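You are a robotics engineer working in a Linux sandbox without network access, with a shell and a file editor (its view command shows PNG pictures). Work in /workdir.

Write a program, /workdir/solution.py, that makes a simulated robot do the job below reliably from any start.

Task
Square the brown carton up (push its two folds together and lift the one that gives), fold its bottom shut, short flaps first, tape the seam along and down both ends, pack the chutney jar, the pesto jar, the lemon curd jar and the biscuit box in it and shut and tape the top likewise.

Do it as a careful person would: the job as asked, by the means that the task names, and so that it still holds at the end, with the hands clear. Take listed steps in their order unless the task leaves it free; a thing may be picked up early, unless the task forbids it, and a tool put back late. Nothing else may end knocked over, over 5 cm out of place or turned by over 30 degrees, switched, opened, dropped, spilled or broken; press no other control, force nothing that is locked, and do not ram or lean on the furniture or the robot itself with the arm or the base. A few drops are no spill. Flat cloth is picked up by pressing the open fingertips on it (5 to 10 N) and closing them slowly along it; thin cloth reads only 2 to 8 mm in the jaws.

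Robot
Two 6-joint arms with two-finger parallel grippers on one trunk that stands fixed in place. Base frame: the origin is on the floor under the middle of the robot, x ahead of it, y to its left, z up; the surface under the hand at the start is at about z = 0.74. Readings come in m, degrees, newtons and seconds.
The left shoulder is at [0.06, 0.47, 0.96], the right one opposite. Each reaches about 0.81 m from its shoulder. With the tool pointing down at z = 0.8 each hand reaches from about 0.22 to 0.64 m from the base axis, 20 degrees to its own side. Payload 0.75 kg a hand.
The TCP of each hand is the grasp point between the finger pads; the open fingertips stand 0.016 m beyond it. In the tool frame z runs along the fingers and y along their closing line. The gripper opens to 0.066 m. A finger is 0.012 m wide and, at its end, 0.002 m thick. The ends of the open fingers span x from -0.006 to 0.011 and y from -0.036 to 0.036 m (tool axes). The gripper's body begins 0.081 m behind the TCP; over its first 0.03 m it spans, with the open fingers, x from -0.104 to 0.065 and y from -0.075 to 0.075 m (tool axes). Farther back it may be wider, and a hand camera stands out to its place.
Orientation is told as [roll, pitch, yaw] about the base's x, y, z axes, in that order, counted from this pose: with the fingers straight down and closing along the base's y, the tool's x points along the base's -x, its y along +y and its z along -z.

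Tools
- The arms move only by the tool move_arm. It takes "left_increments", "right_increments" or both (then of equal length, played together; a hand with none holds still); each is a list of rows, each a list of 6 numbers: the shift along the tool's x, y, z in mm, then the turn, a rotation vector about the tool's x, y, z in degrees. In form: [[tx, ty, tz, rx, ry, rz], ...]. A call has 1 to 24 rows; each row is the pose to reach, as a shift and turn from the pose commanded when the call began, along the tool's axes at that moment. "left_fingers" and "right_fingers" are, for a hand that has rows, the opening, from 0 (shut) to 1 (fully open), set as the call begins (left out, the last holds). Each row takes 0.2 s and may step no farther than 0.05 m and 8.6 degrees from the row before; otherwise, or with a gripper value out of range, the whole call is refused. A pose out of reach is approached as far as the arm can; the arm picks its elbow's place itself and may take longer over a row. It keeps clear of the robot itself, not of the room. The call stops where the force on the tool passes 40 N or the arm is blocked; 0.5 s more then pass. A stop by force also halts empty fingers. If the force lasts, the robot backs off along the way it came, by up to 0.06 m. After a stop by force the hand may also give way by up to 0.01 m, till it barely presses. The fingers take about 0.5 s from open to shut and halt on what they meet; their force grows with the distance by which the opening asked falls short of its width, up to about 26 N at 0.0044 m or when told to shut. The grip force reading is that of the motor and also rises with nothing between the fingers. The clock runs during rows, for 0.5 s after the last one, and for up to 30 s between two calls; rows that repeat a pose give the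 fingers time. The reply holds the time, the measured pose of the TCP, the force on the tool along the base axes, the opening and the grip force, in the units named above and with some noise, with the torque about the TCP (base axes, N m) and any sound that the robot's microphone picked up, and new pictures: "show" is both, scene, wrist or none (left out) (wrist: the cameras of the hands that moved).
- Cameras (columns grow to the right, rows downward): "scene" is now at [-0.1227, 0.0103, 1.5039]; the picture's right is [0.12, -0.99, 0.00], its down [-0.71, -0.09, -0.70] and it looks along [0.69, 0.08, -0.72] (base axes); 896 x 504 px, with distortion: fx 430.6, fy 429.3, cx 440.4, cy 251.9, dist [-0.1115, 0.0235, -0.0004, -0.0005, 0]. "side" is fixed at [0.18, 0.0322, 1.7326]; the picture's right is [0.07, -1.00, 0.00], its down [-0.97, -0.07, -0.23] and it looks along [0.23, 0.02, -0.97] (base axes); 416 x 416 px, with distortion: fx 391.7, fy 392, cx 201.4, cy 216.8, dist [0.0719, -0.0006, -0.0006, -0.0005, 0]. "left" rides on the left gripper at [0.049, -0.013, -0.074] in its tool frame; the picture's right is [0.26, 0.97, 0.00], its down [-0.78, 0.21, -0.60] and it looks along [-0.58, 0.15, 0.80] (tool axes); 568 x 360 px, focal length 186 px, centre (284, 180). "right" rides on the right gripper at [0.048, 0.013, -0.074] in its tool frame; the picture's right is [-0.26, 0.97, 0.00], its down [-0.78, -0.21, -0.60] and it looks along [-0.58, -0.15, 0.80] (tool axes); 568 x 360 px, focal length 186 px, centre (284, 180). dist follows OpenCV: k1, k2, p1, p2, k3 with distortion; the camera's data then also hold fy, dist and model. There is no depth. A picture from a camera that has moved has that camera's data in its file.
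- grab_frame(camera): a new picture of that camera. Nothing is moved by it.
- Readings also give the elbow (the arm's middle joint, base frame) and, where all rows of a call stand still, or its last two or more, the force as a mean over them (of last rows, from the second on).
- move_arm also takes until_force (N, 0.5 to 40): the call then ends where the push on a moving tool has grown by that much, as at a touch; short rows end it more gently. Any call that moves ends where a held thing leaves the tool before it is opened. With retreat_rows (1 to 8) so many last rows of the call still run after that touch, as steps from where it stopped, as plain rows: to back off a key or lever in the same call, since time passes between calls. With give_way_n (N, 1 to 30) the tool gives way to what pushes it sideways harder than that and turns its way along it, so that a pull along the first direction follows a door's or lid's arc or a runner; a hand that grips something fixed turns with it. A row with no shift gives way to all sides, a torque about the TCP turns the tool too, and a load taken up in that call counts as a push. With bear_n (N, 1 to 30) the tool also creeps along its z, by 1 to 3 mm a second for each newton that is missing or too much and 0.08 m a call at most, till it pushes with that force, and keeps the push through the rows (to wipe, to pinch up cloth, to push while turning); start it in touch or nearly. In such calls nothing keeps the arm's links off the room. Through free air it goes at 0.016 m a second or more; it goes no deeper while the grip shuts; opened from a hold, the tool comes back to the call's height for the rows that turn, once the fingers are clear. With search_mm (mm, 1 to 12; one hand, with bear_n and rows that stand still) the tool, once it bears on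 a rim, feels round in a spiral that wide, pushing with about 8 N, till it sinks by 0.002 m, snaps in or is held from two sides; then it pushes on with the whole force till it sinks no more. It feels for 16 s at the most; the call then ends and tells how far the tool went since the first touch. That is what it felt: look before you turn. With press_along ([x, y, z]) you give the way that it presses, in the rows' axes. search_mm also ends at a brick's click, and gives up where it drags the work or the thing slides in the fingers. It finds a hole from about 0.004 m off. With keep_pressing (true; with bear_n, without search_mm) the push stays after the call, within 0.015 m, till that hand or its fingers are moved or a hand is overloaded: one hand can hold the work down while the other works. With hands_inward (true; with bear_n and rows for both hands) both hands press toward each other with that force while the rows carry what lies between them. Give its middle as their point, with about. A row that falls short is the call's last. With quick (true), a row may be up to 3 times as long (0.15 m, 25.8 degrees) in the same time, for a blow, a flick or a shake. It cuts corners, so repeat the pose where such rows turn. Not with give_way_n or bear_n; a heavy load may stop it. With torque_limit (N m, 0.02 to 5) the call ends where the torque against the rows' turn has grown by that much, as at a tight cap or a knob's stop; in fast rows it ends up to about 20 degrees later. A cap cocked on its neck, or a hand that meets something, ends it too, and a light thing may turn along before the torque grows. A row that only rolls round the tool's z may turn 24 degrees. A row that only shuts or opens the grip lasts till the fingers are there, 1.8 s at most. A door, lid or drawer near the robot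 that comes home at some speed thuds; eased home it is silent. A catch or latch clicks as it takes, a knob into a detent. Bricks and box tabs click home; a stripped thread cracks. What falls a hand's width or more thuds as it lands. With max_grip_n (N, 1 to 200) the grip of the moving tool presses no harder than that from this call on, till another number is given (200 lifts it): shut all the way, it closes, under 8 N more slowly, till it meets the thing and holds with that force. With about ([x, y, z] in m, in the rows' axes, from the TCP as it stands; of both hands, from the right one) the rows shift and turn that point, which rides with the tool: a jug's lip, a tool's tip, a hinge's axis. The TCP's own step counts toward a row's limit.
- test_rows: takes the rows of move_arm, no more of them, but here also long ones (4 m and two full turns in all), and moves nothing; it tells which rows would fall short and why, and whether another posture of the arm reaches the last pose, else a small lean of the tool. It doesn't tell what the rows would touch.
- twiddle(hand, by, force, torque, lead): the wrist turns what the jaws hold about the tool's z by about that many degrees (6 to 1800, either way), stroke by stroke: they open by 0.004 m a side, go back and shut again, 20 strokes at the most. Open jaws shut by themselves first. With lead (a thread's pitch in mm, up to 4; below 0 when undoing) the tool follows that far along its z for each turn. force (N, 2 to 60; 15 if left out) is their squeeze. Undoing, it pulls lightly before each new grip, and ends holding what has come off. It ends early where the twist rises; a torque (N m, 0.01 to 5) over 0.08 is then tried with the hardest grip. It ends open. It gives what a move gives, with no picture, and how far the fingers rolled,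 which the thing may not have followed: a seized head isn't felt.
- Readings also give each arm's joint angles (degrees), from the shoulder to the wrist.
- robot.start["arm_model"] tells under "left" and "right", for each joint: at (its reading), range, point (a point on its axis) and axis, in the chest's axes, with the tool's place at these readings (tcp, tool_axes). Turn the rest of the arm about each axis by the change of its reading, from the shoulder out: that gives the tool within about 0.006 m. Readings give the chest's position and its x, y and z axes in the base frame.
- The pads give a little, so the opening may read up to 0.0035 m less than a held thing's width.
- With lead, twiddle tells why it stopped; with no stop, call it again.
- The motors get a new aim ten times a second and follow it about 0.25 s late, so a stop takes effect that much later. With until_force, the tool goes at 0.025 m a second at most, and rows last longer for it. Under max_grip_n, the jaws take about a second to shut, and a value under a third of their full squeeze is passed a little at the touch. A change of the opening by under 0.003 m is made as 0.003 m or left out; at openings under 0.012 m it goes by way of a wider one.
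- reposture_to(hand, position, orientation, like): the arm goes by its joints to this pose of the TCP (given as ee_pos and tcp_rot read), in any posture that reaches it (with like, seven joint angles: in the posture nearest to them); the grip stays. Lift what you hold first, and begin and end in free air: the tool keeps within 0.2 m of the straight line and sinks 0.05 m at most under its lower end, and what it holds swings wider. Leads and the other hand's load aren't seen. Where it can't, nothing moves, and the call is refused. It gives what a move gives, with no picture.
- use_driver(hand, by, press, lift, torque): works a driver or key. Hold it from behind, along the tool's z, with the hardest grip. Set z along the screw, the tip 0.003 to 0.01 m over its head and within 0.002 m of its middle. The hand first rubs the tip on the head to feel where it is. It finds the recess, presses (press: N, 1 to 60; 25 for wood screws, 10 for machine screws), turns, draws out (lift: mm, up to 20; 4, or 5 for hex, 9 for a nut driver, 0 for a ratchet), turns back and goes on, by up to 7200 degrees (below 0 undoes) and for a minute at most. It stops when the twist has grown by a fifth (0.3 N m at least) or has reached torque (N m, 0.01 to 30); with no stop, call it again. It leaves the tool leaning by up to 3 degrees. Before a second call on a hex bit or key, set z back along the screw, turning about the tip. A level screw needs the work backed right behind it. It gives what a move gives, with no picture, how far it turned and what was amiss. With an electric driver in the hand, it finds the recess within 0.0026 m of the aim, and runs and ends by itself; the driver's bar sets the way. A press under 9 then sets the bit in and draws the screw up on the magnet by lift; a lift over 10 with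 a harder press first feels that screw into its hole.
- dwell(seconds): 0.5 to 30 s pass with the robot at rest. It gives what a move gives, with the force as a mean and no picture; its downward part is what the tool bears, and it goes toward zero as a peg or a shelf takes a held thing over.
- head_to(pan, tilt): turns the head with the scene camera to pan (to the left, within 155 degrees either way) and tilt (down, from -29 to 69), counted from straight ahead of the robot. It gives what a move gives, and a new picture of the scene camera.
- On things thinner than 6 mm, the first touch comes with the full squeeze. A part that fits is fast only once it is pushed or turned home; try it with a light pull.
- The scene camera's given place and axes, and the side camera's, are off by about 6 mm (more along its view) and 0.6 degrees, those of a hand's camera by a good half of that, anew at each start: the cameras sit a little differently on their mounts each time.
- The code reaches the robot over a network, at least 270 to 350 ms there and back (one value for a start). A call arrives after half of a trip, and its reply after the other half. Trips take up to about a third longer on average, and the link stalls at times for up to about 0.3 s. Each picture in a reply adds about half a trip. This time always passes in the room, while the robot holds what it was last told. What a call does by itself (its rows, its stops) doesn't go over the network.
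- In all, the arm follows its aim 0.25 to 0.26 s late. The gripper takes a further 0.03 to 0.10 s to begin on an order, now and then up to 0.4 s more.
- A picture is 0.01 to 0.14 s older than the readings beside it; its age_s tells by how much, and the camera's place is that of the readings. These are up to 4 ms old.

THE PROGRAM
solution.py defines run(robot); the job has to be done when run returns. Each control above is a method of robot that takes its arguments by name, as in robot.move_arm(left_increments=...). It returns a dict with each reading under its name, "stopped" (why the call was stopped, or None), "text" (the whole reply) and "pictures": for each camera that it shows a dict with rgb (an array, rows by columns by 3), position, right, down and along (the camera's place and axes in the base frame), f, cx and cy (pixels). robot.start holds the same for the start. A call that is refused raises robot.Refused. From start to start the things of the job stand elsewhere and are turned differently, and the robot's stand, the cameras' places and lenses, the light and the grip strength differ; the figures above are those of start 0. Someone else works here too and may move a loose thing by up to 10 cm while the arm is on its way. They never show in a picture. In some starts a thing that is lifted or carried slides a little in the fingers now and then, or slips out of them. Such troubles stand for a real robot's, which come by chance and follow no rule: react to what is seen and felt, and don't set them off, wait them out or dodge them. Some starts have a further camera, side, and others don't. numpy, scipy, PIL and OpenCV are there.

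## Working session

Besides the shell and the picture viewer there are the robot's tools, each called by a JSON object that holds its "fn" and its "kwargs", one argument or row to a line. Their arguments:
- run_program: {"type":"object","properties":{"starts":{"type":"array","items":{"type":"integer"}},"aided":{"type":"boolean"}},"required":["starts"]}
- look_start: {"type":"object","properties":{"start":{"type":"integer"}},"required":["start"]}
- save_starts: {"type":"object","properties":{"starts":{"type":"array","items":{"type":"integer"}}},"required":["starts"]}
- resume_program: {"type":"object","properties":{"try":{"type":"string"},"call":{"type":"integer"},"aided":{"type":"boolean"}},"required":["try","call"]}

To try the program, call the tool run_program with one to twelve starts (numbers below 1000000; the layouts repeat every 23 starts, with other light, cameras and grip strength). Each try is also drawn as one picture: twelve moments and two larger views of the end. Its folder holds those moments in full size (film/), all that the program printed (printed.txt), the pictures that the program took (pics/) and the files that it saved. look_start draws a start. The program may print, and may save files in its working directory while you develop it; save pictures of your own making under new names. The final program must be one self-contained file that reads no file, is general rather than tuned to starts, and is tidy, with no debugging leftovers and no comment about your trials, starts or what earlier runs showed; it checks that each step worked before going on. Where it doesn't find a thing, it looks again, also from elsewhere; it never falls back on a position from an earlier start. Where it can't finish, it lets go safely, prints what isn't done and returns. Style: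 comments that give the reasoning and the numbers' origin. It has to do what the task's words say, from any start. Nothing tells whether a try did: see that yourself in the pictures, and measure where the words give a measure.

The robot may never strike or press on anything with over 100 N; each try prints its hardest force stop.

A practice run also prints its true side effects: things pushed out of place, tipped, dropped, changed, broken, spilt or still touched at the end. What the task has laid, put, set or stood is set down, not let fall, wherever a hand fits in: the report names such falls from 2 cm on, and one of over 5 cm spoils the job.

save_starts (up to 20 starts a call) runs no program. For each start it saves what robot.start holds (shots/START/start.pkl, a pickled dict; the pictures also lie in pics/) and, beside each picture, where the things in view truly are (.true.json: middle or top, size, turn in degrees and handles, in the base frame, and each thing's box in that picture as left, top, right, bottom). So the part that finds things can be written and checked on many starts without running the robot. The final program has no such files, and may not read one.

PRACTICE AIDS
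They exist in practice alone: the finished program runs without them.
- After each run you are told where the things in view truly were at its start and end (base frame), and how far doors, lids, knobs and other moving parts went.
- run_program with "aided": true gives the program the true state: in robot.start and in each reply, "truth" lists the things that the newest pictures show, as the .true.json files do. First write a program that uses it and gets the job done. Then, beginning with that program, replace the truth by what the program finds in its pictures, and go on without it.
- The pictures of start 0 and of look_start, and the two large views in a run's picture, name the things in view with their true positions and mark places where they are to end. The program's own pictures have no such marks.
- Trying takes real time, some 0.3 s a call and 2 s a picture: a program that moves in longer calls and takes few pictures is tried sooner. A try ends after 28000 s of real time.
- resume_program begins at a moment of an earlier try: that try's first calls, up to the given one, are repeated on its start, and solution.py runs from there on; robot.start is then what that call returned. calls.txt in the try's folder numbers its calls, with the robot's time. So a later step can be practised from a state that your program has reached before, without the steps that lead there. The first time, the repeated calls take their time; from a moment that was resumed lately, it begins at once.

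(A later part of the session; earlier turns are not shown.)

View /workdir/v/m.png

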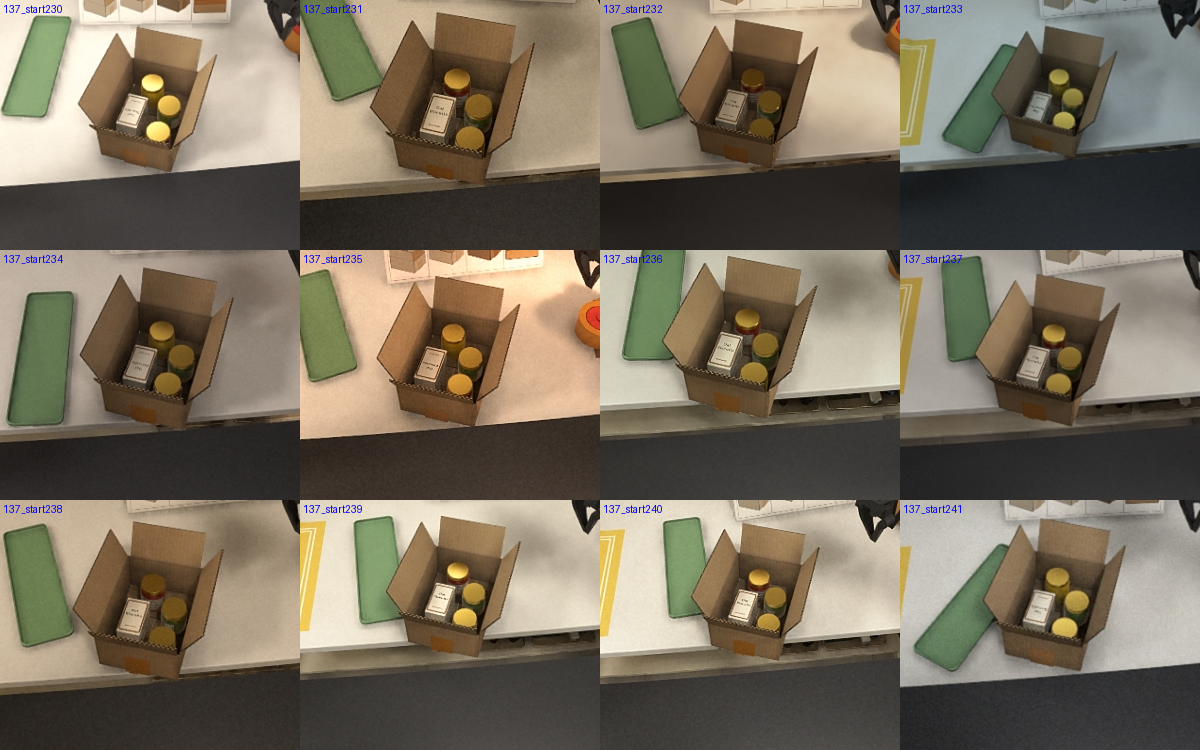

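{"fn": "run_program", "kwargs": {
  "starts": [242,243,244,245,246,247,248,249,250,251,252,253],
  "aided": false
}}

```text
start 242: the program ran to its end; ended at 1349 s after 722 calls; force stops 0; side effects: none; picture: runs/138_start242/film.png
truly, at the start (base frame, m): brown carton middle [0.467, -0.067, 0.742], turned -79.0 degrees; chutney jar middle [0.617, 0.203, 0.778], turned 83.0 degrees; brown carton inside top [0.423, -0.075, 0.818], turned -79.0 degrees; pesto jar middle [0.537, 0.201, 0.778], turned 92.0 degrees; lemon curd jar middle [0.457, 0.2, 0.778], turned 101.0 degrees; biscuit box middle [0.377, 0.198, 0.774], turned 91.0 degrees; brown carton left bottom flap middle [0.379, -0.059, 0.748], turned to 0.0 degrees (shut 90.0, open 0.0); brown carton front bottom flap middle [0.38, -0.084, 0.742], turned to 0.0 degrees (shut 90.0, open 0.0); pantry tray middle [0.489, 0.2, 0.746], turned 91.0 degrees; brown carton left wall middle [0.462, -0.042, 0.748], turned to 2.0 degrees (shut 90.0, open 0.0); brown carton back bottom flap middle [0.409, -0.231, 0.751], turned to 0.0 degrees (shut 90.0, open 0.0); brown carton back wall middle [0.496, -0.214, 0.751], turned to 178.0 degrees (shut 90.0, open 0.0); brown carton left top flap middle [0.545, -0.025, 0.748], turned to 0.0 degrees (shut 90.0, open 0.0); brown carton front top flap middle [0.554, -0.049, 0.742], turned to 0.0 degrees (shut 90.0, open 0.0); brown carton back top flap middle [0.583, -0.196, 0.751], turned to 0.0 degrees (shut 90.0, open 0.0)
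truly, at the end (base frame, m): brown carton middle [0.374, -0.052, 0.792], turned -33.0 degrees; chutney jar middle [0.271, -0.12, 0.782], turned -28.0 degrees; brown carton inside top [0.333, -0.117, 0.748], turned -33.0 degrees; pesto jar middle [0.333, -0.159, 0.781], turned -20.0 degrees; lemon curd jar middle [0.396, -0.132, 0.782], turned 54.0 degrees; biscuit box middle [0.339, -0.078, 0.776], turned 59.0 degrees; brown carton back top flap middle [0.317, -0.152, 0.843], turned to 90.2 degrees (shut 90.0, open 0.0); brown carton right top flap middle [0.388, -0.154, 0.839], turned to 90.0 degrees (shut 90.0, open 0.0); brown carton back wall middle [0.296, -0.185, 0.792], turned to 92.5 degrees (shut 90.0, open 0.0); brown carton left top flap middle [0.283, -0.082, 0.839], turned to 90.0 degrees (shut 90.0, open 0.0); brown carton front top flap middle [0.354, -0.084, 0.843], turned to 90.3 degrees (shut 90.0, open 0.0); brown carton right wall middle [0.421, -0.174, 0.792], turned to 87.5 degrees (shut 90.0, open 0.0); brown carton left wall middle [0.25, -0.063, 0.792], turned to 87.5 degrees (shut 90.0, open 0.0); brown carton back bottom flap middle [0.317, -0.152, 0.742], turned to 90.0 degrees (shut 90.0, open 0.0); brown carton left bottom flap middle [0.283, -0.082, 0.745], turned to 89.7 degrees (shut 90.0, open 0.0); brown carton front bottom flap middle [0.354, -0.084, 0.742], turned to 90.0 degrees (shut 90.0, open 0.0)
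truly, parts that move: brown carton left bottom flap turns from 90 (shut) to 0 (open) degrees: 0 at the start, -0.6 to 97.1 on the way, 89.7 at the end; brown carton front bottom flap turns from 90 (shut) to 0 (open) degrees: 0 at the start, -53.2 to 90.3 on the way, 90 at the end; brown carton left wall turns from 90 (shut) to 0 (open) degrees: 2 at the start, 2 to 135 on the way, 87.5 at the end; brown carton back bottom flap turns from 90 (shut) to 0 (open) degrees: 0 at the start, -15.2 to 90.3 on the way, 90 at the end; brown carton back wall turns from 90 (shut) to 0 (open) degrees: 178 at the start, 45 to 178 on the way, 92.5 at the end; brown carton left top flap turns from 90 (shut) to 0 (open) degrees: 0 at the start, -30.7 to 106.3 on the way, 90 at the end; brown carton front top flap turns from 90 (shut) to 0 (open) degrees: 0 at the start, -51.3 to 90.3 on the way, 90.3 at the end; brown carton back top flap turns from 90 (shut) to 0 (open) degrees: 0 at the start, -53.4 to 90.3 on the way, 90.2 at the end
While packing: stopped in row 7 (left hand): the held thing left the tool.
The carton is packed, shut and taped.

start 243: the program ran to its end; ended at 374 s after 192 calls; force stops 0; side effects: none; picture: runs/138_start243/film.png
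truly, at the start (base frame, m): chutney jar middle [0.603, 0.229, 0.778], turned 101.0 degrees; brown carton inside top [0.394, -0.067, 0.818], turned -83.0 degrees; pesto jar middle [0.528, 0.204, 0.778], turned 110.0 degrees; lemon curd jar middle [0.452, 0.178, 0.778], turned 119.0 degrees; biscuit box middle [0.376, 0.153, 0.774], turned 109.0 degrees; brown carton left bottom flap middle [0.351, -0.047, 0.748], turned to 0.0 degrees (shut 90.0, open 0.0); brown carton front bottom flap middle [0.35, -0.073, 0.742], turned to 0.0 degrees (shut 90.0, open 0.0); brown carton left wall middle [0.436, -0.037, 0.748], turned to 2.0 degrees (shut 90.0, open 0.0); brown carton back bottom flap middle [0.368, -0.222, 0.751], turned to 0.0 degrees (shut 90.0, open 0.0); brown carton back wall middle [0.456, -0.211, 0.751], turned to 178.0 degrees (shut 90.0, open 0.0); brown carton left top flap middle [0.52, -0.027, 0.748], turned to 0.0 degrees (shut 90.0, open 0.0); brown carton front top flap middle [0.527, -0.052, 0.742], turned to 0.0 degrees (shut 90.0, open 0.0); brown carton back top flap middle [0.545, -0.2, 0.751], turned to 0.0 degrees (shut 90.0, open 0.0); pantry tray middle [0.482, 0.188, 0.746], turned 109.0 degrees
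truly, at the end (base frame, m): chutney jar middle [0.603, 0.229, 0.778], turned 101.0 degrees; brown carton inside top [0.355, -0.084, 0.819], turned -106.0 degrees; pesto jar middle [0.528, 0.204, 0.778], turned 110.0 degrees; lemon curd jar middle [0.452, 0.178, 0.778], turned 119.0 degrees; biscuit box middle [0.376, 0.153, 0.774], turned 109.0 degrees; brown carton back bottom flap middle [0.271, -0.216, 0.751], turned to 0.0 degrees (shut 90.0, open 0.0); brown carton back wall middle [0.357, -0.24, 0.751], turned to 178.0 degrees (shut 90.0, open 0.0); brown carton back top flap middle [0.442, -0.265, 0.751], turned to 0.0 degrees (shut 90.0, open 0.0); pantry tray middle [0.482, 0.188, 0.746], turned 109.0 degrees; brown carton front bottom flap middle [0.313, -0.072, 0.742], turned to -0.0 degrees (shut 90.0, open 0.0); brown carton left bottom flap middle [0.324, -0.049, 0.748], turned to 0.4 degrees (shut 90.0, open 0.0); brown carton left wall middle [0.405, -0.072, 0.748], turned to 2.0 degrees (shut 90.0, open 0.0); brown carton front top flap middle [0.484, -0.121, 0.742], turned to 0.0 degrees (shut 90.0, open 0.0); brown carton left top flap middle [0.487, -0.096, 0.748], turned to 0.0 degrees (shut 90.0, open 0.0); yellow napkin middle [0.471, 0.499, 0.742], its own corners [[0.65, 0.323, 0.74], [0.65, 0.677, 0.74], [0.29, 0.673, 0.74], [0.29, 0.324, 0.74]], 100% lying open
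truly, parts that move: brown carton left bottom flap turns from 90 (shut) to 0 (open) degrees: 0 at the start, 0 to 0.4 on the way, 0.4 at the end; brown carton front bottom flap turns from 90 (shut) to 0 (open) degrees: 0 at the start, 0 to 0 on the way, -0 at the end; brown carton left wall turns from 90 (shut) to 0 (open) degrees: 2 at the start, 2 to 2 on the way, 2 at the end; brown carton back bottom flap turns from 90 (shut) to 0 (open) degrees: 0 at the start, 0 to 0 on the way, 0 at the end; brown carton back wall turns from 90 (shut) to 0 (open) degrees: 178 at the start, 178 to 178 on the way, 178 at the end; brown carton left top flap turns from 90 (shut) to 0 (open) degrees: 0 at the start, 0 to 0 on the way, 0 at the end; brown carton front top flap turns from 90 (shut) to 0 (open) degrees: 0 at the start, 0 to 0 on the way, 0 at the end; brown carton back top flap turns from 90 (shut) to 0 (open) degrees: 0 at the start, 0 to 0 on the way, 0 at the end
While squaring the carton up: the right arm cannot reach [ 0.322 -0.364  0.757].
While squaring the carton up: the right arm cannot reach [ 0.322 -0.364  0.757].
While squaring the carton up: the right arm cannot reach [ 0.322 -0.364  0.757].
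While squaring the carton up: the right arm cannot reach [ 0.322 -0.364  0.757].
While squaring the carton up: the right arm cannot reach [ 0.322 -0.364  0.757].
While squaring the carton up: the right arm cannot reach [ 0.322 -0.364  0.757].
Not done: squaring the carton up, shutting and taping the bottom, turning the carton upright, spreading the top flaps, packing, shutting and taping the top.

start 244: the program ran to its end; ended at 1314 s after 716 calls; force stops 0; side effects: none; picture: runs/138_start244/film.png
truly, at the start (base frame, m): brown carton middle [0.448, -0.103, 0.742], turned -62.0 degrees; chutney jar middle [0.353, 0.166, 0.778], turned -107.0 degrees; brown carton inside top [0.409, -0.124, 0.818], turned -62.0 degrees; pesto jar middle [0.432, 0.153, 0.778], turned -98.0 degrees; lemon curd jar middle [0.511, 0.14, 0.778], turned -89.0 degrees; biscuit box middle [0.59, 0.127, 0.774], turned -99.0 degrees; brown carton left bottom flap middle [0.362, -0.121, 0.748], turned to 0.0 degrees (shut 90.0, open 0.0); brown carton front bottom flap middle [0.37, -0.145, 0.742], turned to 0.0 degrees (shut 90.0, open 0.0); brown carton left wall middle [0.436, -0.081, 0.748], turned to 2.0 degrees (shut 90.0, open 0.0); brown carton left top flap middle [0.511, -0.041, 0.748], turned to 0.0 degrees (shut 90.0, open 0.0); brown carton front top flap middle [0.527, -0.061, 0.742], turned to 0.0 degrees (shut 90.0, open 0.0); brown carton back bottom flap middle [0.441, -0.277, 0.751], turned to 0.0 degrees (shut 90.0, open 0.0); brown carton back wall middle [0.519, -0.235, 0.751], turned to 178.0 degrees (shut 90.0, open 0.0); pantry tray middle [0.479, 0.145, 0.746], turned -99.0 degrees; brown carton back top flap middle [0.598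, -0.193, 0.751], turned to 0.0 degrees (shut 90.0, open 0.0)
truly, at the end (base frame, m): brown carton middle [0.371, -0.054, 0.792], turned -33.0 degrees; chutney jar middle [0.39, -0.14, 0.782], turned -144.0 degrees; brown carton inside top [0.329, -0.118, 0.748], turned -33.0 degrees; pesto jar middle [0.324, -0.159, 0.78], turned 163.0 degrees; lemon curd jar middle [0.264, -0.117, 0.782], turned 173.0 degrees; biscuit box middle [0.336, -0.081, 0.776], turned -121.0 degrees; brown carton back top flap middle [0.313, -0.154, 0.843], turned to 90.2 degrees (shut 90.0, open 0.0); brown carton right top flap middle [0.384, -0.156, 0.839], turned to 90.0 degrees (shut 90.0, open 0.0); brown carton back wall middle [0.292, -0.186, 0.792], turned to 92.5 degrees (shut 90.0, open 0.0); brown carton left top flap middle [0.279, -0.084, 0.839], turned to 90.0 degrees (shut 90.0, open 0.0); brown carton front top flap middle [0.35, -0.086, 0.843], turned to 90.3 degrees (shut 90.0, open 0.0); brown carton right wall middle [0.417, -0.175, 0.792], turned to 87.5 degrees (shut 90.0, open 0.0); brown carton left wall middle [0.246, -0.065, 0.792], turned to 87.5 degrees (shut 90.0, open 0.0); brown carton back bottom flap middle [0.313, -0.154, 0.742], turned to 90.0 degrees (shut 90.0, open 0.0); brown carton left bottom flap middle [0.279, -0.084, 0.745], turned to 89.7 degrees (shut 90.0, open 0.0); brown carton front bottom flap middle [0.35, -0.086, 0.742], turned to 90.0 degrees (shut 90.0, open 0.0)
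truly, parts that move: brown carton left bottom flap turns from 90 (shut) to 0 (open) degrees: 0 at the start, -1.2 to 98.8 on the way, 89.7 at the end; brown carton front bottom flap turns from 90 (shut) to 0 (open) degrees: 0 at the start, -55.3 to 90.3 on the way, 90 at the end; brown carton left wall turns from 90 (shut) to 0 (open) degrees: 2 at the start, 2 to 135 on the way, 87.5 at the end; brown carton left top flap turns from 90 (shut) to 0 (open) degrees: 0 at the start, -30.9 to 107.9 on the way, 90 at the end; brown carton front top flap turns from 90 (shut) to 0 (open) degrees: 0 at the start, -49.8 to 90.3 on the way, 90.3 at the end; brown carton back bottom flap turns from 90 (shut) to 0 (open) degrees: 0 at the start, -14.7 to 90.3 on the way, 90 at the end; brown carton back wall turns from 90 (shut) to 0 (open) degrees: 178 at the start, 45 to 178 on the way, 92.5 at the end; brown carton back top flap turns from 90 (shut) to 0 (open) degrees: 0 at the start, -50.4 to 90.3 on the way, 90.2 at the end
The carton is packed, shut and taped.

start 245: the program ran to its end; ended at 1409 s after 751 calls; force stops 0; side effects: none; picture: runs/138_start245/film.png
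truly, at the start (base frame, m): brown carton middle [0.475, -0.123, 0.742], turned -113.0 degrees; chutney jar middle [0.418, 0.16, 0.778], turned -97.0 degrees; brown carton inside top [0.434, -0.105, 0.818], turned -113.0 degrees; pesto jar middle [0.498, 0.161, 0.778], turned -88.0 degrees; lemon curd jar middle [0.578, 0.162, 0.778], turned -79.0 degrees; biscuit box middle [0.658, 0.164, 0.774], turned -89.0 degrees; pantry tray middle [0.546, 0.162, 0.746], turned -89.0 degrees; brown carton back bottom flap middle [0.335, -0.227, 0.751], turned to 0.0 degrees (shut 90.0, open 0.0); brown carton left bottom flap middle [0.407, -0.067, 0.748], turned to 0.0 degrees (shut 90.0, open 0.0); brown carton front bottom flap middle [0.393, -0.088, 0.742], turned to 0.0 degrees (shut 90.0, open 0.0); brown carton back wall middle [0.417, -0.261, 0.751], turned to 178.0 degrees (shut 90.0, open 0.0); brown carton left wall middle [0.485, -0.1, 0.748], turned to 2.0 degrees (shut 90.0, open 0.0)
truly, at the end (base frame, m): brown carton middle [0.402, -0.058, 0.792], turned -33.0 degrees; chutney jar middle [0.423, -0.143, 0.782], turned -136.0 degrees; brown carton inside top [0.36, -0.122, 0.748], turned -33.0 degrees; pesto jar middle [0.361, -0.161, 0.781], turned 169.0 degrees; lemon curd jar middle [0.301, -0.116, 0.782], turned 177.0 degrees; biscuit box middle [0.366, -0.084, 0.776], turned -122.0 degrees; brown carton back top flap middle [0.344, -0.158, 0.843], turned to 90.2 degrees (shut 90.0, open 0.0); brown carton right top flap middle [0.415, -0.16, 0.839], turned to 89.9 degrees (shut 90.0, open 0.0); brown carton back wall middle [0.323, -0.19, 0.792], turned to 92.5 degrees (shut 90.0, open 0.0); brown carton left top flap middle [0.31, -0.087, 0.839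], turned to 89.9 degrees (shut 90.0, open 0.0); brown carton front top flap middle [0.381, -0.09, 0.843], turned to 90.3 degrees (shut 90.0, open 0.0); brown carton right wall middle [0.447, -0.18, 0.792], turned to 87.5 degrees (shut 90.0, open 0.0); brown carton left wall middle [0.277, -0.068, 0.792], turned to 87.5 degrees (shut 90.0, open 0.0); brown carton back bottom flap middle [0.344, -0.158, 0.742], turned to 90.0 degrees (shut 90.0, open 0.0); brown carton left bottom flap middle [0.31, -0.087, 0.745], turned to 89.7 degrees (shut 90.0, open 0.0); brown carton front bottom flap middle [0.381, -0.09, 0.742], turned to 90.0 degrees (shut 90.0, open 0.0)
truly, parts that move: brown carton back bottom flap turns from 90 (shut) to 0 (open) degrees: 0 at the start, -14.5 to 90.3 on the way, 90 at the end; brown carton left bottom flap turns from 90 (shut) to 0 (open) degrees: 0 at the start, -1.1 to 98.3 on the way, 89.7 at the end; brown carton front bottom flap turns from 90 (shut) to 0 (open) degrees: 0 at the start, -54.6 to 90.3 on the way, 90 at the end; brown carton back wall turns from 90 (shut) to 0 (open) degrees: 178 at the start, 45 to 178 on the way, 92.5 at the end; brown carton left wall turns from 90 (shut) to 0 (open) degrees: 2 at the start, 2 to 135 on the way, 87.5 at the end; brown carton back top flap turns from 90 (shut) to 0 (open) degrees: 0 at the start, -50.5 to 90.4 on the way, 90.2 at the end; brown carton left top flap turns from 90 (shut) to 0 (open) degrees: 0 at the start, -30.3 to 107.2 on the way, 89.9 at the end; brown carton front top flap turns from 90 (shut) to 0 (open) degrees: 0 at the start, -48.9 to 90.3 on the way, 90.3 at the end
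The carton is packed, shut and taped.

start 246: the program ran to its end; ended at 1356 s after 724 calls; force stops 0; side effects: none; picture: runs/138_start246/film.png
truly, at the start (base frame, m): chutney jar middle [0.663, 0.129, 0.778], turned 78.0 degrees; brown carton inside top [0.489, -0.097, 0.818], turned -125.0 degrees; pesto jar middle [0.583, 0.135, 0.778], turned 87.0 degrees; lemon curd jar middle [0.503, 0.141, 0.778], turned 96.0 degrees; biscuit box middle [0.423, 0.148, 0.774], turned 86.0 degrees; brown carton back bottom flap middle [0.367, -0.194, 0.751], turned to 0.0 degrees (shut 90.0, open 0.0); brown carton right bottom flap middle [0.356, -0.217, 0.744], turned to -0.0 degrees (shut 90.0, open 0.0); brown carton front bottom flap middle [0.453, -0.071, 0.742], turned to 0.0 degrees (shut 90.0, open 0.0); brown carton left bottom flap middle [0.471, -0.053, 0.748], turned to 0.0 degrees (shut 90.0, open 0.0); brown carton back wall middle [0.44, -0.245, 0.751], turned to 178.0 degrees (shut 90.0, open 0.0); pantry tray middle [0.535, 0.139, 0.746], turned 86.0 degrees; brown carton left wall middle [0.54, -0.102, 0.748], turned to 2.0 degrees (shut 90.0, open 0.0); brown carton back top flap middle [0.513, -0.296, 0.751], turned to 0.0 degrees (shut 90.0, open 0.0); brown carton front top flap middle [0.599, -0.173, 0.742], turned to 0.0 degrees (shut 90.0, open 0.0); brown carton left top flap middle [0.61, -0.15, 0.748], turned to 0.0 degrees (shut 90.0, open 0.0); yellow napkin middle [0.521, 0.499, 0.742], its own corners [[0.7, 0.323, 0.74], [0.701, 0.676, 0.74], [0.34, 0.673, 0.74], [0.34, 0.324, 0.74]], 100% lying open
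truly, at the end (base frame, m): brown carton middle [0.401, -0.053, 0.792], turned -33.0 degrees; chutney jar middle [0.298, -0.119, 0.782], turned -22.0 degrees; brown carton inside top [0.359, -0.117, 0.748], turned -33.0 degrees; pesto jar middle [0.358, -0.159, 0.781], turned -16.0 degrees; lemon curd jar middle [0.422, -0.137, 0.782], turned 53.0 degrees; biscuit box middle [0.368, -0.081, 0.777], turned 59.0 degrees; brown carton back top flap middle [0.344, -0.153, 0.843], turned to 90.2 degrees (shut 90.0, open 0.0); brown carton right top flap middle [0.415, -0.155, 0.839], turned to 90.0 degrees (shut 90.0, open 0.0); brown carton back wall middle [0.323, -0.185, 0.792], turned to 92.4 degrees (shut 90.0, open 0.0); brown carton left top flap middle [0.309, -0.083, 0.839], turned to 90.0 degrees (shut 90.0, open 0.0); brown carton front top flap middle [0.38, -0.085, 0.843], turned to 90.3 degrees (shut 90.0, open 0.0); brown carton right wall middle [0.448, -0.174, 0.792], turned to 87.6 degrees (shut 90.0, open 0.0); brown carton left wall middle [0.276, -0.064, 0.792], turned to 87.6 degrees (shut 90.0, open 0.0); brown carton back bottom flap middle [0.344, -0.153, 0.742], turned to 90.0 degrees (shut 90.0, open 0.0); brown carton left bottom flap middle [0.309, -0.083, 0.745], turned to 89.7 degrees (shut 90.0, open 0.0); brown carton front bottom flap middle [0.38, -0.085, 0.742], turned to 90.0 degrees (shut 90.0, open 0.0)
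truly, parts that move: brown carton back bottom flap turns from 90 (shut) to 0 (open) degrees: 0 at the start, -14.7 to 90.3 on the way, 90 at the end; brown carton right bottom flap turns from 90 (shut) to 0 (open) degrees: -0 at the start, -0.1 to 101 on the way, 89.7 at the end; brown carton front bottom flap turns from 90 (shut) to 0 (open) degrees: 0 at the start, -56.5 to 90.3 on the way, 90 at the end; brown carton left bottom flap turns from 90 (shut) to 0 (open) degrees: 0 at the start, -1.9 to 98 on the way, 89.7 at the end; brown carton back wall turns from 90 (shut) to 0 (open) degrees: 178 at the start, 45 to 178 on the way, 92.4 at the end; brown carton left wall turns from 90 (shut) to 0 (open) degrees: 2 at the start, 2 to 135 on the way, 87.6 at the end; brown carton back top flap turns from 90 (shut) to 0 (open) degrees: 0 at the start, -50.8 to 90.3 on the way, 90.2 at the end; brown carton front top flap turns from 90 (shut) to 0 (open) degrees: 0 at the start, -49.7 to 90.3 on the way, 90.3 at the end
The carton is packed, shut and taped.

start 247: the program ran to its end; ended at 1385 s after 735 calls; force stops 0; side effects: none; picture: runs/138_start247/film.png
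truly, at the start (base frame, m): brown carton middle [0.408, -0.086, 0.742], turned -83.0 degrees; chutney jar middle [0.359, 0.187, 0.778], turned -115.0 degrees; brown carton inside top [0.364, -0.091, 0.818], turned -83.0 degrees; pesto jar middle [0.435, 0.164, 0.778], turned -106.0 degrees; lemon curd jar middle [0.512, 0.14, 0.778], turned -97.0 degrees; biscuit box middle [0.588, 0.117, 0.774], turned -107.0 degrees; brown carton left bottom flap middle [0.32, -0.072, 0.748], turned to 0.0 degrees (shut 90.0, open 0.0); brown carton front bottom flap middle [0.32, -0.097, 0.742], turned to 0.0 degrees (shut 90.0, open 0.0); brown carton back bottom flap middle [0.339, -0.246, 0.751], turned to 0.0 degrees (shut 90.0, open 0.0); brown carton left wall middle [0.405, -0.061, 0.748], turned to 2.0 degrees (shut 90.0, open 0.0); brown carton back wall middle [0.427, -0.234, 0.751], turned to 178.0 degrees (shut 90.0, open 0.0); brown carton left top flap middle [0.489, -0.05, 0.748], turned to 0.0 degrees (shut 90.0, open 0.0); brown carton front top flap middle [0.496, -0.074, 0.742], turned to 0.0 degrees (shut 90.0, open 0.0); brown carton back top flap middle [0.515, -0.223, 0.751], turned to 0.0 degrees (shut 90.0, open 0.0); yellow napkin middle [0.471, 0.499, 0.742], its own corners [[0.65, 0.323, 0.74], [0.651, 0.676, 0.74], [0.29, 0.673, 0.74], [0.29, 0.324, 0.74]], 100% lying open; pantry tray middle [0.481, 0.149, 0.746], turned -107.0 degrees
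truly, at the end (base frame, m): brown carton middle [0.375, -0.052, 0.792], turned -32.0 degrees; chutney jar middle [0.397, -0.134, 0.782], turned -149.0 degrees; brown carton inside top [0.335, -0.117, 0.748], turned -32.0 degrees; pesto jar middle [0.333, -0.159, 0.781], turned 157.0 degrees; lemon curd jar middle [0.271, -0.118, 0.782], turned 163.0 degrees; biscuit box middle [0.34, -0.081, 0.776], turned -120.0 degrees; brown carton back top flap middle [0.32, -0.153, 0.843], turned to 90.2 degrees (shut 90.0, open 0.0); brown carton right top flap middle [0.391, -0.154, 0.839], turned to 90.0 degrees (shut 90.0, open 0.0); brown carton back wall middle [0.3, -0.186, 0.792], turned to 92.5 degrees (shut 90.0, open 0.0); brown carton left top flap middle [0.284, -0.084, 0.839], turned to 90.0 degrees (shut 90.0, open 0.0); brown carton front top flap middle [0.355, -0.084, 0.843], turned to 90.3 degrees (shut 90.0, open 0.0); brown carton right wall middle [0.424, -0.172, 0.792], turned to 87.5 degrees (shut 90.0, open 0.0); brown carton left wall middle [0.251, -0.065, 0.792], turned to 87.5 degrees (shut 90.0, open 0.0); brown carton back bottom flap middle [0.32, -0.153, 0.742], turned to 90.0 degrees (shut 90.0, open 0.0); brown carton left bottom flap middle [0.284, -0.084, 0.745], turned to 89.7 degrees (shut 90.0, open 0.0); brown carton front bottom flap middle [0.355, -0.084, 0.742], turned to 90.0 degrees (shut 90.0, open 0.0)
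truly, parts that move: brown carton left bottom flap turns from 90 (shut) to 0 (open) degrees: 0 at the start, -1.2 to 97.7 on the way, 89.7 at the end; brown carton front bottom flap turns from 90 (shut) to 0 (open) degrees: 0 at the start, -56.8 to 90.3 on the way, 90 at the end; brown carton back bottom flap turns from 90 (shut) to 0 (open) degrees: 0 at the start, -14.9 to 90.3 on the way, 90 at the end; brown carton left wall turns from 90 (shut) to 0 (open) degrees: 2 at the start, 2 to 135 on the way, 87.5 at the end; brown carton back wall turns from 90 (shut) to 0 (open) degrees: 178 at the start, 45 to 178 on the way, 92.5 at the end; brown carton left top flap turns from 90 (shut) to 0 (open) degrees: 0 at the start, -31.2 to 106.8 on the way, 90 at the end; brown carton front top flap turns from 90 (shut) to 0 (open) degrees: 0 at the start, -49.4 to 90.3 on the way, 90.3 at the end; brown carton back top flap turns from 90 (shut) to 0 (open) degrees: 0 at the start, -50 to 90.3 on the way, 90.2 at the end
The carton is packed, shut and taped.

start 248: the program ran to its end; ended at 1416 s after 752 calls; force stops 0; side effects: none; picture: runs/138_start248/film.png
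truly, at the start (base frame, m): chutney jar middle [0.614, 0.076, 0.778], turned 57.0 degrees; brown carton inside top [0.513, -0.213, 0.818], turned -134.0 degrees; pesto jar middle [0.542, 0.11, 0.778], turned 66.0 degrees; lemon curd jar middle [0.469, 0.143, 0.778], turned 75.0 degrees; biscuit box middle [0.396, 0.177, 0.774], turned 65.0 degrees; brown carton back bottom flap middle [0.377, -0.289, 0.751], turned to 0.0 degrees (shut 90.0, open 0.0); brown carton right bottom flap middle [0.362, -0.31, 0.744], turned to -0.0 degrees (shut 90.0, open 0.0); brown carton front bottom flap middle [0.481, -0.182, 0.742], turned to 0.0 degrees (shut 90.0, open 0.0); brown carton left bottom flap middle [0.502, -0.167, 0.748], turned to 0.0 degrees (shut 90.0, open 0.0); brown carton back wall middle [0.44, -0.351, 0.751], turned to 178.0 degrees (shut 90.0, open 0.0); pantry tray middle [0.498, 0.13, 0.746], turned 65.0 degrees; brown carton left wall middle [0.562, -0.226, 0.748], turned to 2.0 degrees (shut 90.0, open 0.0); brown carton back top flap middle [0.504, -0.413, 0.751], turned to 0.0 degrees (shut 90.0, open 0.0); brown carton left top flap middle [0.623, -0.285, 0.748], turned to 0.0 degrees (shut 90.0, open 0.0); brown carton front top flap middle [0.609, -0.306, 0.742], turned to 0.0 degrees (shut 90.0, open 0.0)
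truly, at the end (base frame, m): brown carton middle [0.398, -0.049, 0.792], turned -32.0 degrees; chutney jar middle [0.298, -0.111, 0.782], turned -37.0 degrees; pesto jar middle [0.357, -0.154, 0.781], turned -25.0 degrees; lemon curd jar middle [0.421, -0.135, 0.782], turned 55.0 degrees; biscuit box middle [0.363, -0.079, 0.776], turned 62.0 degrees; brown carton back top flap middle [0.342, -0.15, 0.843], turned to 90.2 degrees (shut 90.0, open 0.0); brown carton right top flap middle [0.413, -0.151, 0.839], turned to 90.0 degrees (shut 90.0, open 0.0); brown carton back wall middle [0.321, -0.182, 0.792], turned to 92.5 degrees (shut 90.0, open 0.0); brown carton left top flap middle [0.307, -0.08, 0.839], turned to 90.0 degrees (shut 90.0, open 0.0); brown carton front top flap middle [0.377, -0.081, 0.843], turned to 90.3 degrees (shut 90.0, open 0.0); brown carton right wall middle [0.446, -0.17, 0.792], turned to 87.5 degrees (shut 90.0, open 0.0); brown carton left wall middle [0.273, -0.061, 0.792], turned to 87.5 degrees (shut 90.0, open 0.0); brown carton back bottom flap middle [0.342, -0.15, 0.742], turned to 90.0 degrees (shut 90.0, open 0.0); brown carton left bottom flap middle [0.307, -0.08, 0.745], turned to 89.7 degrees (shut 90.0, open 0.0); brown carton front bottom flap middle [0.377, -0.081, 0.742], turned to 90.0 degrees (shut 90.0, open 0.0); pantry tray middle [0.498, 0.13, 0.746], turned 65.0 degrees
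truly, parts that move: brown carton back bottom flap turns from 90 (shut) to 0 (open) degrees: 0 at the start, -14.9 to 90.3 on the way, 90 at the end; brown carton right bottom flap turns from 90 (shut) to 0 (open) degrees: -0 at the start, -0 to 107.2 on the way, 89.7 at the end; brown carton front bottom flap turns from 90 (shut) to 0 (open) degrees: 0 at the start, -56.5 to 90.3 on the way, 90 at the end; brown carton left bottom flap turns from 90 (shut) to 0 (open) degrees: 0 at the start, -2.2 to 98.8 on the way, 89.7 at the end; brown carton back wall turns from 90 (shut) to 0 (open) degrees: 178 at the start, 45 to 178 on the way, 92.5 at the end; brown carton left wall turns from 90 (shut) to 0 (open) degrees: 2 at the start, 2 to 135 on the way, 87.5 at the end; brown carton back top flap turns from 90 (shut) to 0 (open) degrees: 0 at the start, -51.4 to 90.3 on the way, 90.2 at the end; brown carton left top flap turns from 90 (shut) to 0 (open) degrees: 0 at the start, -30.6 to 107.1 on the way, 90 at the end
The carton is packed, shut and taped.

start 249: the program ran to its end; ended at 1440 s after 781 calls; force stops 0; side effects: none; picture: runs/138_start249/film.png
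truly, at the start (base frame, m): brown carton middle [0.401, -0.202, 0.742], turned -68.0 degrees; chutney jar middle [0.628, 0.089, 0.778], turned 61.0 degrees; brown carton inside top [0.36, -0.219, 0.818], turned -68.0 degrees; pesto jar middle [0.553, 0.118, 0.778], turned 70.0 degrees; lemon curd jar middle [0.478, 0.147, 0.778], turned 79.0 degrees; biscuit box middle [0.404, 0.175, 0.774], turned 69.0 degrees; yellow napkin middle [0.471, 0.499, 0.742], its own corners [[0.65, 0.323, 0.74], [0.651, 0.676, 0.74], [0.29, 0.673, 0.74], [0.29, 0.324, 0.74]], 100% lying open; brown carton left bottom flap middle [0.313, -0.21, 0.748], turned to 0.0 degrees (shut 90.0, open 0.0); brown carton left wall middle [0.392, -0.179, 0.748], turned to 2.0 degrees (shut 90.0, open 0.0); brown carton front bottom flap middle [0.319, -0.235, 0.742], turned to 0.0 degrees (shut 90.0, open 0.0); brown carton left top flap middle [0.471, -0.147, 0.748], turned to 0.0 degrees (shut 90.0, open 0.0); brown carton front top flap middle [0.484, -0.169, 0.742], turned to 0.0 degrees (shut 90.0, open 0.0); brown carton back bottom flap middle [0.375, -0.374, 0.751], turned to 0.0 degrees (shut 90.0, open 0.0); brown carton back wall middle [0.457, -0.341, 0.751], turned to 178.0 degrees (shut 90.0, open 0.0); brown carton back top flap middle [0.54, -0.308, 0.751], turned to 0.0 degrees (shut 90.0, open 0.0)
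truly, at the end (base frame, m): brown carton middle [0.37, -0.06, 0.792], turned -33.0 degrees; chutney jar middle [0.264, -0.123, 0.782], turned -41.0 degrees; brown carton inside top [0.328, -0.124, 0.748], turned -33.0 degrees; pesto jar middle [0.325, -0.165, 0.781], turned -32.0 degrees; lemon curd jar middle [0.389, -0.145, 0.782], turned 34.0 degrees; biscuit box middle [0.333, -0.084, 0.777], turned 59.0 degrees; brown carton back top flap middle [0.312, -0.16, 0.843], turned to 90.2 degrees (shut 90.0, open 0.0); brown carton right top flap middle [0.383, -0.162, 0.839], turned to 90.0 degrees (shut 90.0, open 0.0); brown carton back wall middle [0.291, -0.191, 0.792], turned to 92.5 degrees (shut 90.0, open 0.0); brown carton left top flap middle [0.278, -0.089, 0.839], turned to 90.0 degrees (shut 90.0, open 0.0); brown carton front top flap middle [0.349, -0.091, 0.843], turned to 90.3 degrees (shut 90.0, open 0.0); brown carton right wall middle [0.415, -0.181, 0.792], turned to 87.5 degrees (shut 90.0, open 0.0); brown carton left wall middle [0.245, -0.07, 0.792], turned to 87.5 degrees (shut 90.0, open 0.0); brown carton back bottom flap middle [0.312, -0.16, 0.742], turned to 90.0 degrees (shut 90.0, open 0.0); brown carton left bottom flap middle [0.278, -0.089, 0.745], turned to 89.7 degrees (shut 90.0, open 0.0); brown carton front bottom flap middle [0.349, -0.091, 0.742], turned to 90.0 degrees (shut 90.0, open 0.0)
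truly, parts that move: brown carton left bottom flap turns from 90 (shut) to 0 (open) degrees: 0 at the start, -1.1 to 98.7 on the way, 89.7 at the end; brown carton left wall turns from 90 (shut) to 0 (open) degrees: 2 at the start, 2 to 135 on the way, 87.5 at the end; brown carton front bottom flap turns from 90 (shut) to 0 (open) degrees: 0 at the start, -55.4 to 90.3 on the way, 90 at the end; brown carton left top flap turns from 90 (shut) to 0 (open) degrees: 0 at the start, -30.6 to 105.4 on the way, 90 at the end; brown carton front top flap turns from 90 (shut) to 0 (open) degrees: 0 at the start, -50.7 to 90.3 on the way, 90.3 at the end; brown carton back bottom flap turns from 90 (shut) to 0 (open) degrees: 0 at the start, -13.9 to 90.3 on the way, 90 at the end; brown carton back wall turns from 90 (shut) to 0 (open) degrees: 178 at the start, 45 to 178 on the way, 92.5 at the end; brown carton back top flap turns from 90 (shut) to 0 (open) degrees: 0 at the start, -50.1 to 90.3 on the way, 90.2 at the end
While packing: the left hand has no proper hold of what it is to pack.
The carton is packed, shut and taped.

start 250: the program ran to its end; ended at 1382 s after 728 calls; force stops 0; side effects: none; picture: runs/138_start250/film.png
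truly, at the start (base frame, m): brown carton middle [0.465, -0.136, 0.742], turned -60.0 degrees; chutney jar middle [0.606, 0.208, 0.778], turned 97.0 degrees; brown carton inside top [0.427, -0.158, 0.818], turned -60.0 degrees; pesto jar middle [0.528, 0.188, 0.778], turned 106.0 degrees; lemon curd jar middle [0.451, 0.168, 0.778], turned 115.0 degrees; biscuit box middle [0.374, 0.147, 0.774], turned 105.0 degrees; brown carton left bottom flap middle [0.379, -0.156, 0.748], turned to 0.0 degrees (shut 90.0, open 0.0); brown carton front bottom flap middle [0.388, -0.18, 0.742], turned to 0.0 degrees (shut 90.0, open 0.0); brown carton left wall middle [0.453, -0.114, 0.748], turned to 2.0 degrees (shut 90.0, open 0.0); brown carton back bottom flap middle [0.463, -0.31, 0.751], turned to 0.0 degrees (shut 90.0, open 0.0); brown carton left top flap middle [0.527, -0.072, 0.748], turned to 0.0 degrees (shut 90.0, open 0.0); brown carton front top flap middle [0.542, -0.092, 0.742], turned to 0.0 degrees (shut 90.0, open 0.0); pantry tray middle [0.482, 0.176, 0.746], turned 105.0 degrees; brown carton back wall middle [0.54, -0.266, 0.751], turned to 178.0 degrees (shut 90.0, open 0.0); brown carton back top flap middle [0.617, -0.222, 0.751], turned to 0.0 degrees (shut 90.0, open 0.0)
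truly, at the end (base frame, m): brown carton middle [0.377, -0.051, 0.792], turned -33.0 degrees; chutney jar middle [0.273, -0.116, 0.782], turned -12.0 degrees; pesto jar middle [0.337, -0.155, 0.781], turned -1.0 degrees; lemon curd jar middle [0.399, -0.138, 0.782], turned 74.0 degrees; biscuit box middle [0.344, -0.078, 0.776], turned 60.0 degrees; brown carton back top flap middle [0.32, -0.151, 0.843], turned to 90.2 degrees (shut 90.0, open 0.0); brown carton right top flap middle [0.391, -0.153, 0.839], turned to 90.0 degrees (shut 90.0, open 0.0); brown carton back wall middle [0.299, -0.183, 0.792], turned to 92.5 degrees (shut 90.0, open 0.0); brown carton left top flap middle [0.285, -0.081, 0.839], turned to 90.0 degrees (shut 90.0, open 0.0); brown carton front top flap middle [0.356, -0.083, 0.843], turned to 90.3 degrees (shut 90.0, open 0.0); brown carton right wall middle [0.424, -0.172, 0.792], turned to 87.5 degrees (shut 90.0, open 0.0); brown carton left wall middle [0.252, -0.062, 0.792], turned to 87.5 degrees (shut 90.0, open 0.0); brown carton back bottom flap middle [0.32, -0.151, 0.742], turned to 90.0 degrees (shut 90.0, open 0.0); brown carton left bottom flap middle [0.285, -0.081, 0.745], turned to 89.7 degrees (shut 90.0, open 0.0); brown carton front bottom flap middle [0.356, -0.083, 0.742], turned to 90.0 degrees (shut 90.0, open 0.0); pantry tray middle [0.482, 0.176, 0.746], turned 105.0 degrees
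truly, parts that move: brown carton left bottom flap turns from 90 (shut) to 0 (open) degrees: 0 at the start, -1.3 to 98.8 on the way, 89.7 at the end; brown carton front bottom flap turns from 90 (shut) to 0 (open) degrees: 0 at the start, -55.5 to 90.3 on the way, 90 at the end; brown carton left wall turns from 90 (shut) to 0 (open) degrees: 2 at the start, 2 to 135 on the way, 87.5 at the end; brown carton back bottom flap turns from 90 (shut) to 0 (open) degrees: 0 at the start, -13.8 to 90.3 on the way, 90 at the end; brown carton left top flap turns from 90 (shut) to 0 (open) degrees: 0 at the start, -27.9 to 105 on the way, 90 at the end; brown carton front top flap turns from 90 (shut) to 0 (open) degrees: 0 at the start, -54.2 to 90.3 on the way, 90.3 at the end; brown carton back wall turns from 90 (shut) to 0 (open) degrees: 178 at the start, 45 to 178 on the way, 92.5 at the end; brown carton back top flap turns from 90 (shut) to 0 (open) degrees: 0 at the start, -54.2 to 90.4 on the way, 90.2 at the end
The carton is packed, shut and taped.

start 251: the program ran to its end; ended at 1518 s after 797 calls; force stops 0; side effects: none; picture: runs/138_start251/film.png
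truly, at the start (base frame, m): brown carton middle [0.404, -0.084, 0.742], turned -58.0 degrees; chutney jar middle [0.587, 0.192, 0.778], turned 78.0 degrees; brown carton inside top [0.366, -0.108, 0.818], turned -58.0 degrees; pesto jar middle [0.507, 0.197, 0.778], turned 87.0 degrees; lemon curd jar middle [0.427, 0.202, 0.778], turned 96.0 degrees; biscuit box middle [0.347, 0.208, 0.774], turned 86.0 degrees; brown carton left bottom flap middle [0.319, -0.108, 0.748], turned to 0.0 degrees (shut 90.0, open 0.0); brown carton front bottom flap middle [0.329, -0.131, 0.742], turned to 0.0 degrees (shut 90.0, open 0.0); brown carton left wall middle [0.39, -0.062, 0.748], turned to 2.0 degrees (shut 90.0, open 0.0); pantry tray middle [0.459, 0.2, 0.746], turned 86.0 degrees; brown carton left top flap middle [0.462, -0.017, 0.748], turned to 0.0 degrees (shut 90.0, open 0.0); brown carton back bottom flap middle [0.41, -0.258, 0.751], turned to 0.0 degrees (shut 90.0, open 0.0); brown carton front top flap middle [0.479, -0.036, 0.742], turned to 0.0 degrees (shut 90.0, open 0.0); brown carton back wall middle [0.484, -0.21, 0.751], turned to 178.0 degrees (shut 90.0, open 0.0); brown carton back top flap middle [0.559, -0.162, 0.751], turned to 0.0 degrees (shut 90.0, open 0.0)
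truly, at the end (base frame, m): brown carton middle [0.377, -0.052, 0.792], turned -33.0 degrees; chutney jar middle [0.271, -0.119, 0.782], turned -30.0 degrees; brown carton inside top [0.335, -0.117, 0.748], turned -33.0 degrees; pesto jar middle [0.333, -0.157, 0.78], turned -19.0 degrees; lemon curd jar middle [0.397, -0.136, 0.782], turned 53.0 degrees; biscuit box middle [0.339, -0.076, 0.777], turned 62.0 degrees; brown carton back top flap middle [0.319, -0.152, 0.843], turned to 90.2 degrees (shut 90.0, open 0.0); brown carton right top flap middle [0.39, -0.154, 0.839], turned to 90.0 degrees (shut 90.0, open 0.0); brown carton back wall middle [0.299, -0.185, 0.792], turned to 92.5 degrees (shut 90.0, open 0.0); brown carton left top flap middle [0.285, -0.082, 0.839], turned to 90.0 degrees (shut 90.0, open 0.0); brown carton front top flap middle [0.356, -0.084, 0.843], turned to 90.3 degrees (shut 90.0, open 0.0); brown carton right wall middle [0.423, -0.174, 0.792], turned to 87.5 degrees (shut 90.0, open 0.0); brown carton left wall middle [0.252, -0.063, 0.792], turned to 87.5 degrees (shut 90.0, open 0.0); brown carton back bottom flap middle [0.319, -0.152, 0.742], turned to 90.0 degrees (shut 90.0, open 0.0); brown carton left bottom flap middle [0.285, -0.082, 0.745], turned to 89.7 degrees (shut 90.0, open 0.0); pantry tray middle [0.459, 0.201, 0.746], turned 86.0 degrees
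truly, parts that move: brown carton left bottom flap turns from 90 (shut) to 0 (open) degrees: 0 at the start, -1.5 to 97.6 on the way, 89.7 at the end; brown carton front bottom flap turns from 90 (shut) to 0 (open) degrees: 0 at the start, -54 to 90.3 on the way, 90 at the end; brown carton left wall turns from 90 (shut) to 0 (open) degrees: 2 at the start, 2 to 135 on the way, 87.5 at the end; brown carton left top flap turns from 90 (shut) to 0 (open) degrees: 0 at the start, -31.5 to 106.9 on the way, 90 at the end; brown carton back bottom flap turns from 90 (shut) to 0 (open) degrees: 0 at the start, -14 to 90.3 on the way, 90 at the end; brown carton front top flap turns from 90 (shut) to 0 (open) degrees: 0 at the start, -52.7 to 90.3 on the way, 90.3 at the end; brown carton back wall turns from 90 (shut) to 0 (open) degrees: 178 at the start, 45 to 178 on the way, 92.5 at the end; brown carton back top flap turns from 90 (shut) to 0 (open) degrees: 0 at the start, -54.1 to 90.3 on the way, 90.2 at the end
While shutting and taping the top: the tape does not cover the seam and both ends.
The carton is packed, shut and taped.

start 252: the program ran to its end; ended at 1456 s after 782 calls; force stops 0; side effects: none; picture: runs/138_start252/film.png
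truly, at the start (base frame, m): brown carton middle [0.494, -0.14, 0.742], turned -115.0 degrees; chutney jar middle [0.396, 0.125, 0.778], turned -95.0 degrees; brown carton inside top [0.454, -0.12, 0.818], turned -115.0 degrees; pesto jar middle [0.476, 0.128, 0.778], turned -86.0 degrees; lemon curd jar middle [0.556, 0.132, 0.778], turned -77.0 degrees; biscuit box middle [0.636, 0.136, 0.774], turned -87.0 degrees; brown carton back bottom flap middle [0.349, -0.237, 0.751], turned to 0.0 degrees (shut 90.0, open 0.0); brown carton front bottom flap middle [0.414, -0.102, 0.742], turned to 0.0 degrees (shut 90.0, open 0.0); brown carton left bottom flap middle [0.428, -0.08, 0.748], turned to 0.0 degrees (shut 90.0, open 0.0); brown carton back wall middle [0.43, -0.275, 0.751], turned to 178.0 degrees (shut 90.0, open 0.0); yellow napkin middle [0.471, 0.499, 0.742], its own corners [[0.65, 0.323, 0.74], [0.651, 0.676, 0.74], [0.29, 0.673, 0.74], [0.29, 0.324, 0.74]], 100% lying open; brown carton left wall middle [0.505, -0.117, 0.748], turned to 2.0 degrees (shut 90.0, open 0.0); brown carton back top flap middle [0.51, -0.313, 0.751], turned to 0.0 degrees (shut 90.0, open 0.0); brown carton left top flap middle [0.581, -0.153, 0.748], turned to 0.0 degrees (shut 90.0, open 0.0); brown carton front top flap middle [0.574, -0.178, 0.742], turned to 0.0 degrees (shut 90.0, open 0.0)
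truly, at the end (base frame, m): brown carton middle [0.374, -0.052, 0.792], turned -33.0 degrees; chutney jar middle [0.395, -0.137, 0.782], turned -111.0 degrees; brown carton inside top [0.332, -0.116, 0.748], turned -33.0 degrees; pesto jar middle [0.332, -0.155, 0.781], turned 175.0 degrees; lemon curd jar middle [0.27, -0.114, 0.782], turned -180.0 degrees; biscuit box middle [0.34, -0.079, 0.776], turned -121.0 degrees; brown carton back top flap middle [0.317, -0.152, 0.843], turned to 90.2 degrees (shut 90.0, open 0.0); brown carton right top flap middle [0.388, -0.154, 0.839], turned to 90.0 degrees (shut 90.0, open 0.0); brown carton back wall middle [0.296, -0.184, 0.792], turned to 92.5 degrees (shut 90.0, open 0.0); brown carton left top flap middle [0.282, -0.082, 0.839], turned to 90.0 degrees (shut 90.0, open 0.0); brown carton front top flap middle [0.353, -0.084, 0.843], turned to 90.3 degrees (shut 90.0, open 0.0); brown carton left wall middle [0.249, -0.063, 0.792], turned to 87.5 degrees (shut 90.0, open 0.0); brown carton back bottom flap middle [0.317, -0.152, 0.742], turned to 90.0 degrees (shut 90.0, open 0.0); brown carton left bottom flap middle [0.282, -0.082, 0.745], turned to 89.7 degrees (shut 90.0, open 0.0); brown carton front bottom flap middle [0.353, -0.084, 0.742], turned to 90.0 degrees (shut 90.0, open 0.0); pantry tray middle [0.524, 0.133, 0.746], turned -88.0 degrees
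truly, parts that move: brown carton back bottom flap turns from 90 (shut) to 0 (open) degrees: 0 at the start, -15.2 to 90.3 on the way, 90 at the end; brown carton front bottom flap turns from 90 (shut) to 0 (open) degrees: 0 at the start, -56.1 to 90.3 on the way, 90 at the end; brown carton left bottom flap turns from 90 (shut) to 0 (open) degrees: 0 at the start, -1.5 to 99.6 on the way, 89.7 at the end; brown carton back wall turns from 90 (shut) to 0 (open) degrees: 178 at the start, 45 to 178 on the way, 92.5 at the end; brown carton left wall turns from 90 (shut) to 0 (open) degrees: 2 at the start, 2 to 135 on the way, 87.5 at the end; brown carton back top flap turns from 90 (shut) to 0 (open) degrees: 0 at the start, -50.6 to 90.3 on the way, 90.2 at the end; brown carton left top flap turns from 90 (shut) to 0 (open) degrees: 0 at the start, -30.8 to 105 on the way, 90 at the end; brown carton front top flap turns from 90 (shut) to 0 (open) degrees: 0 at the start, -49.1 to 90.3 on the way, 90.3 at the end
The carton is packed, shut and taped.

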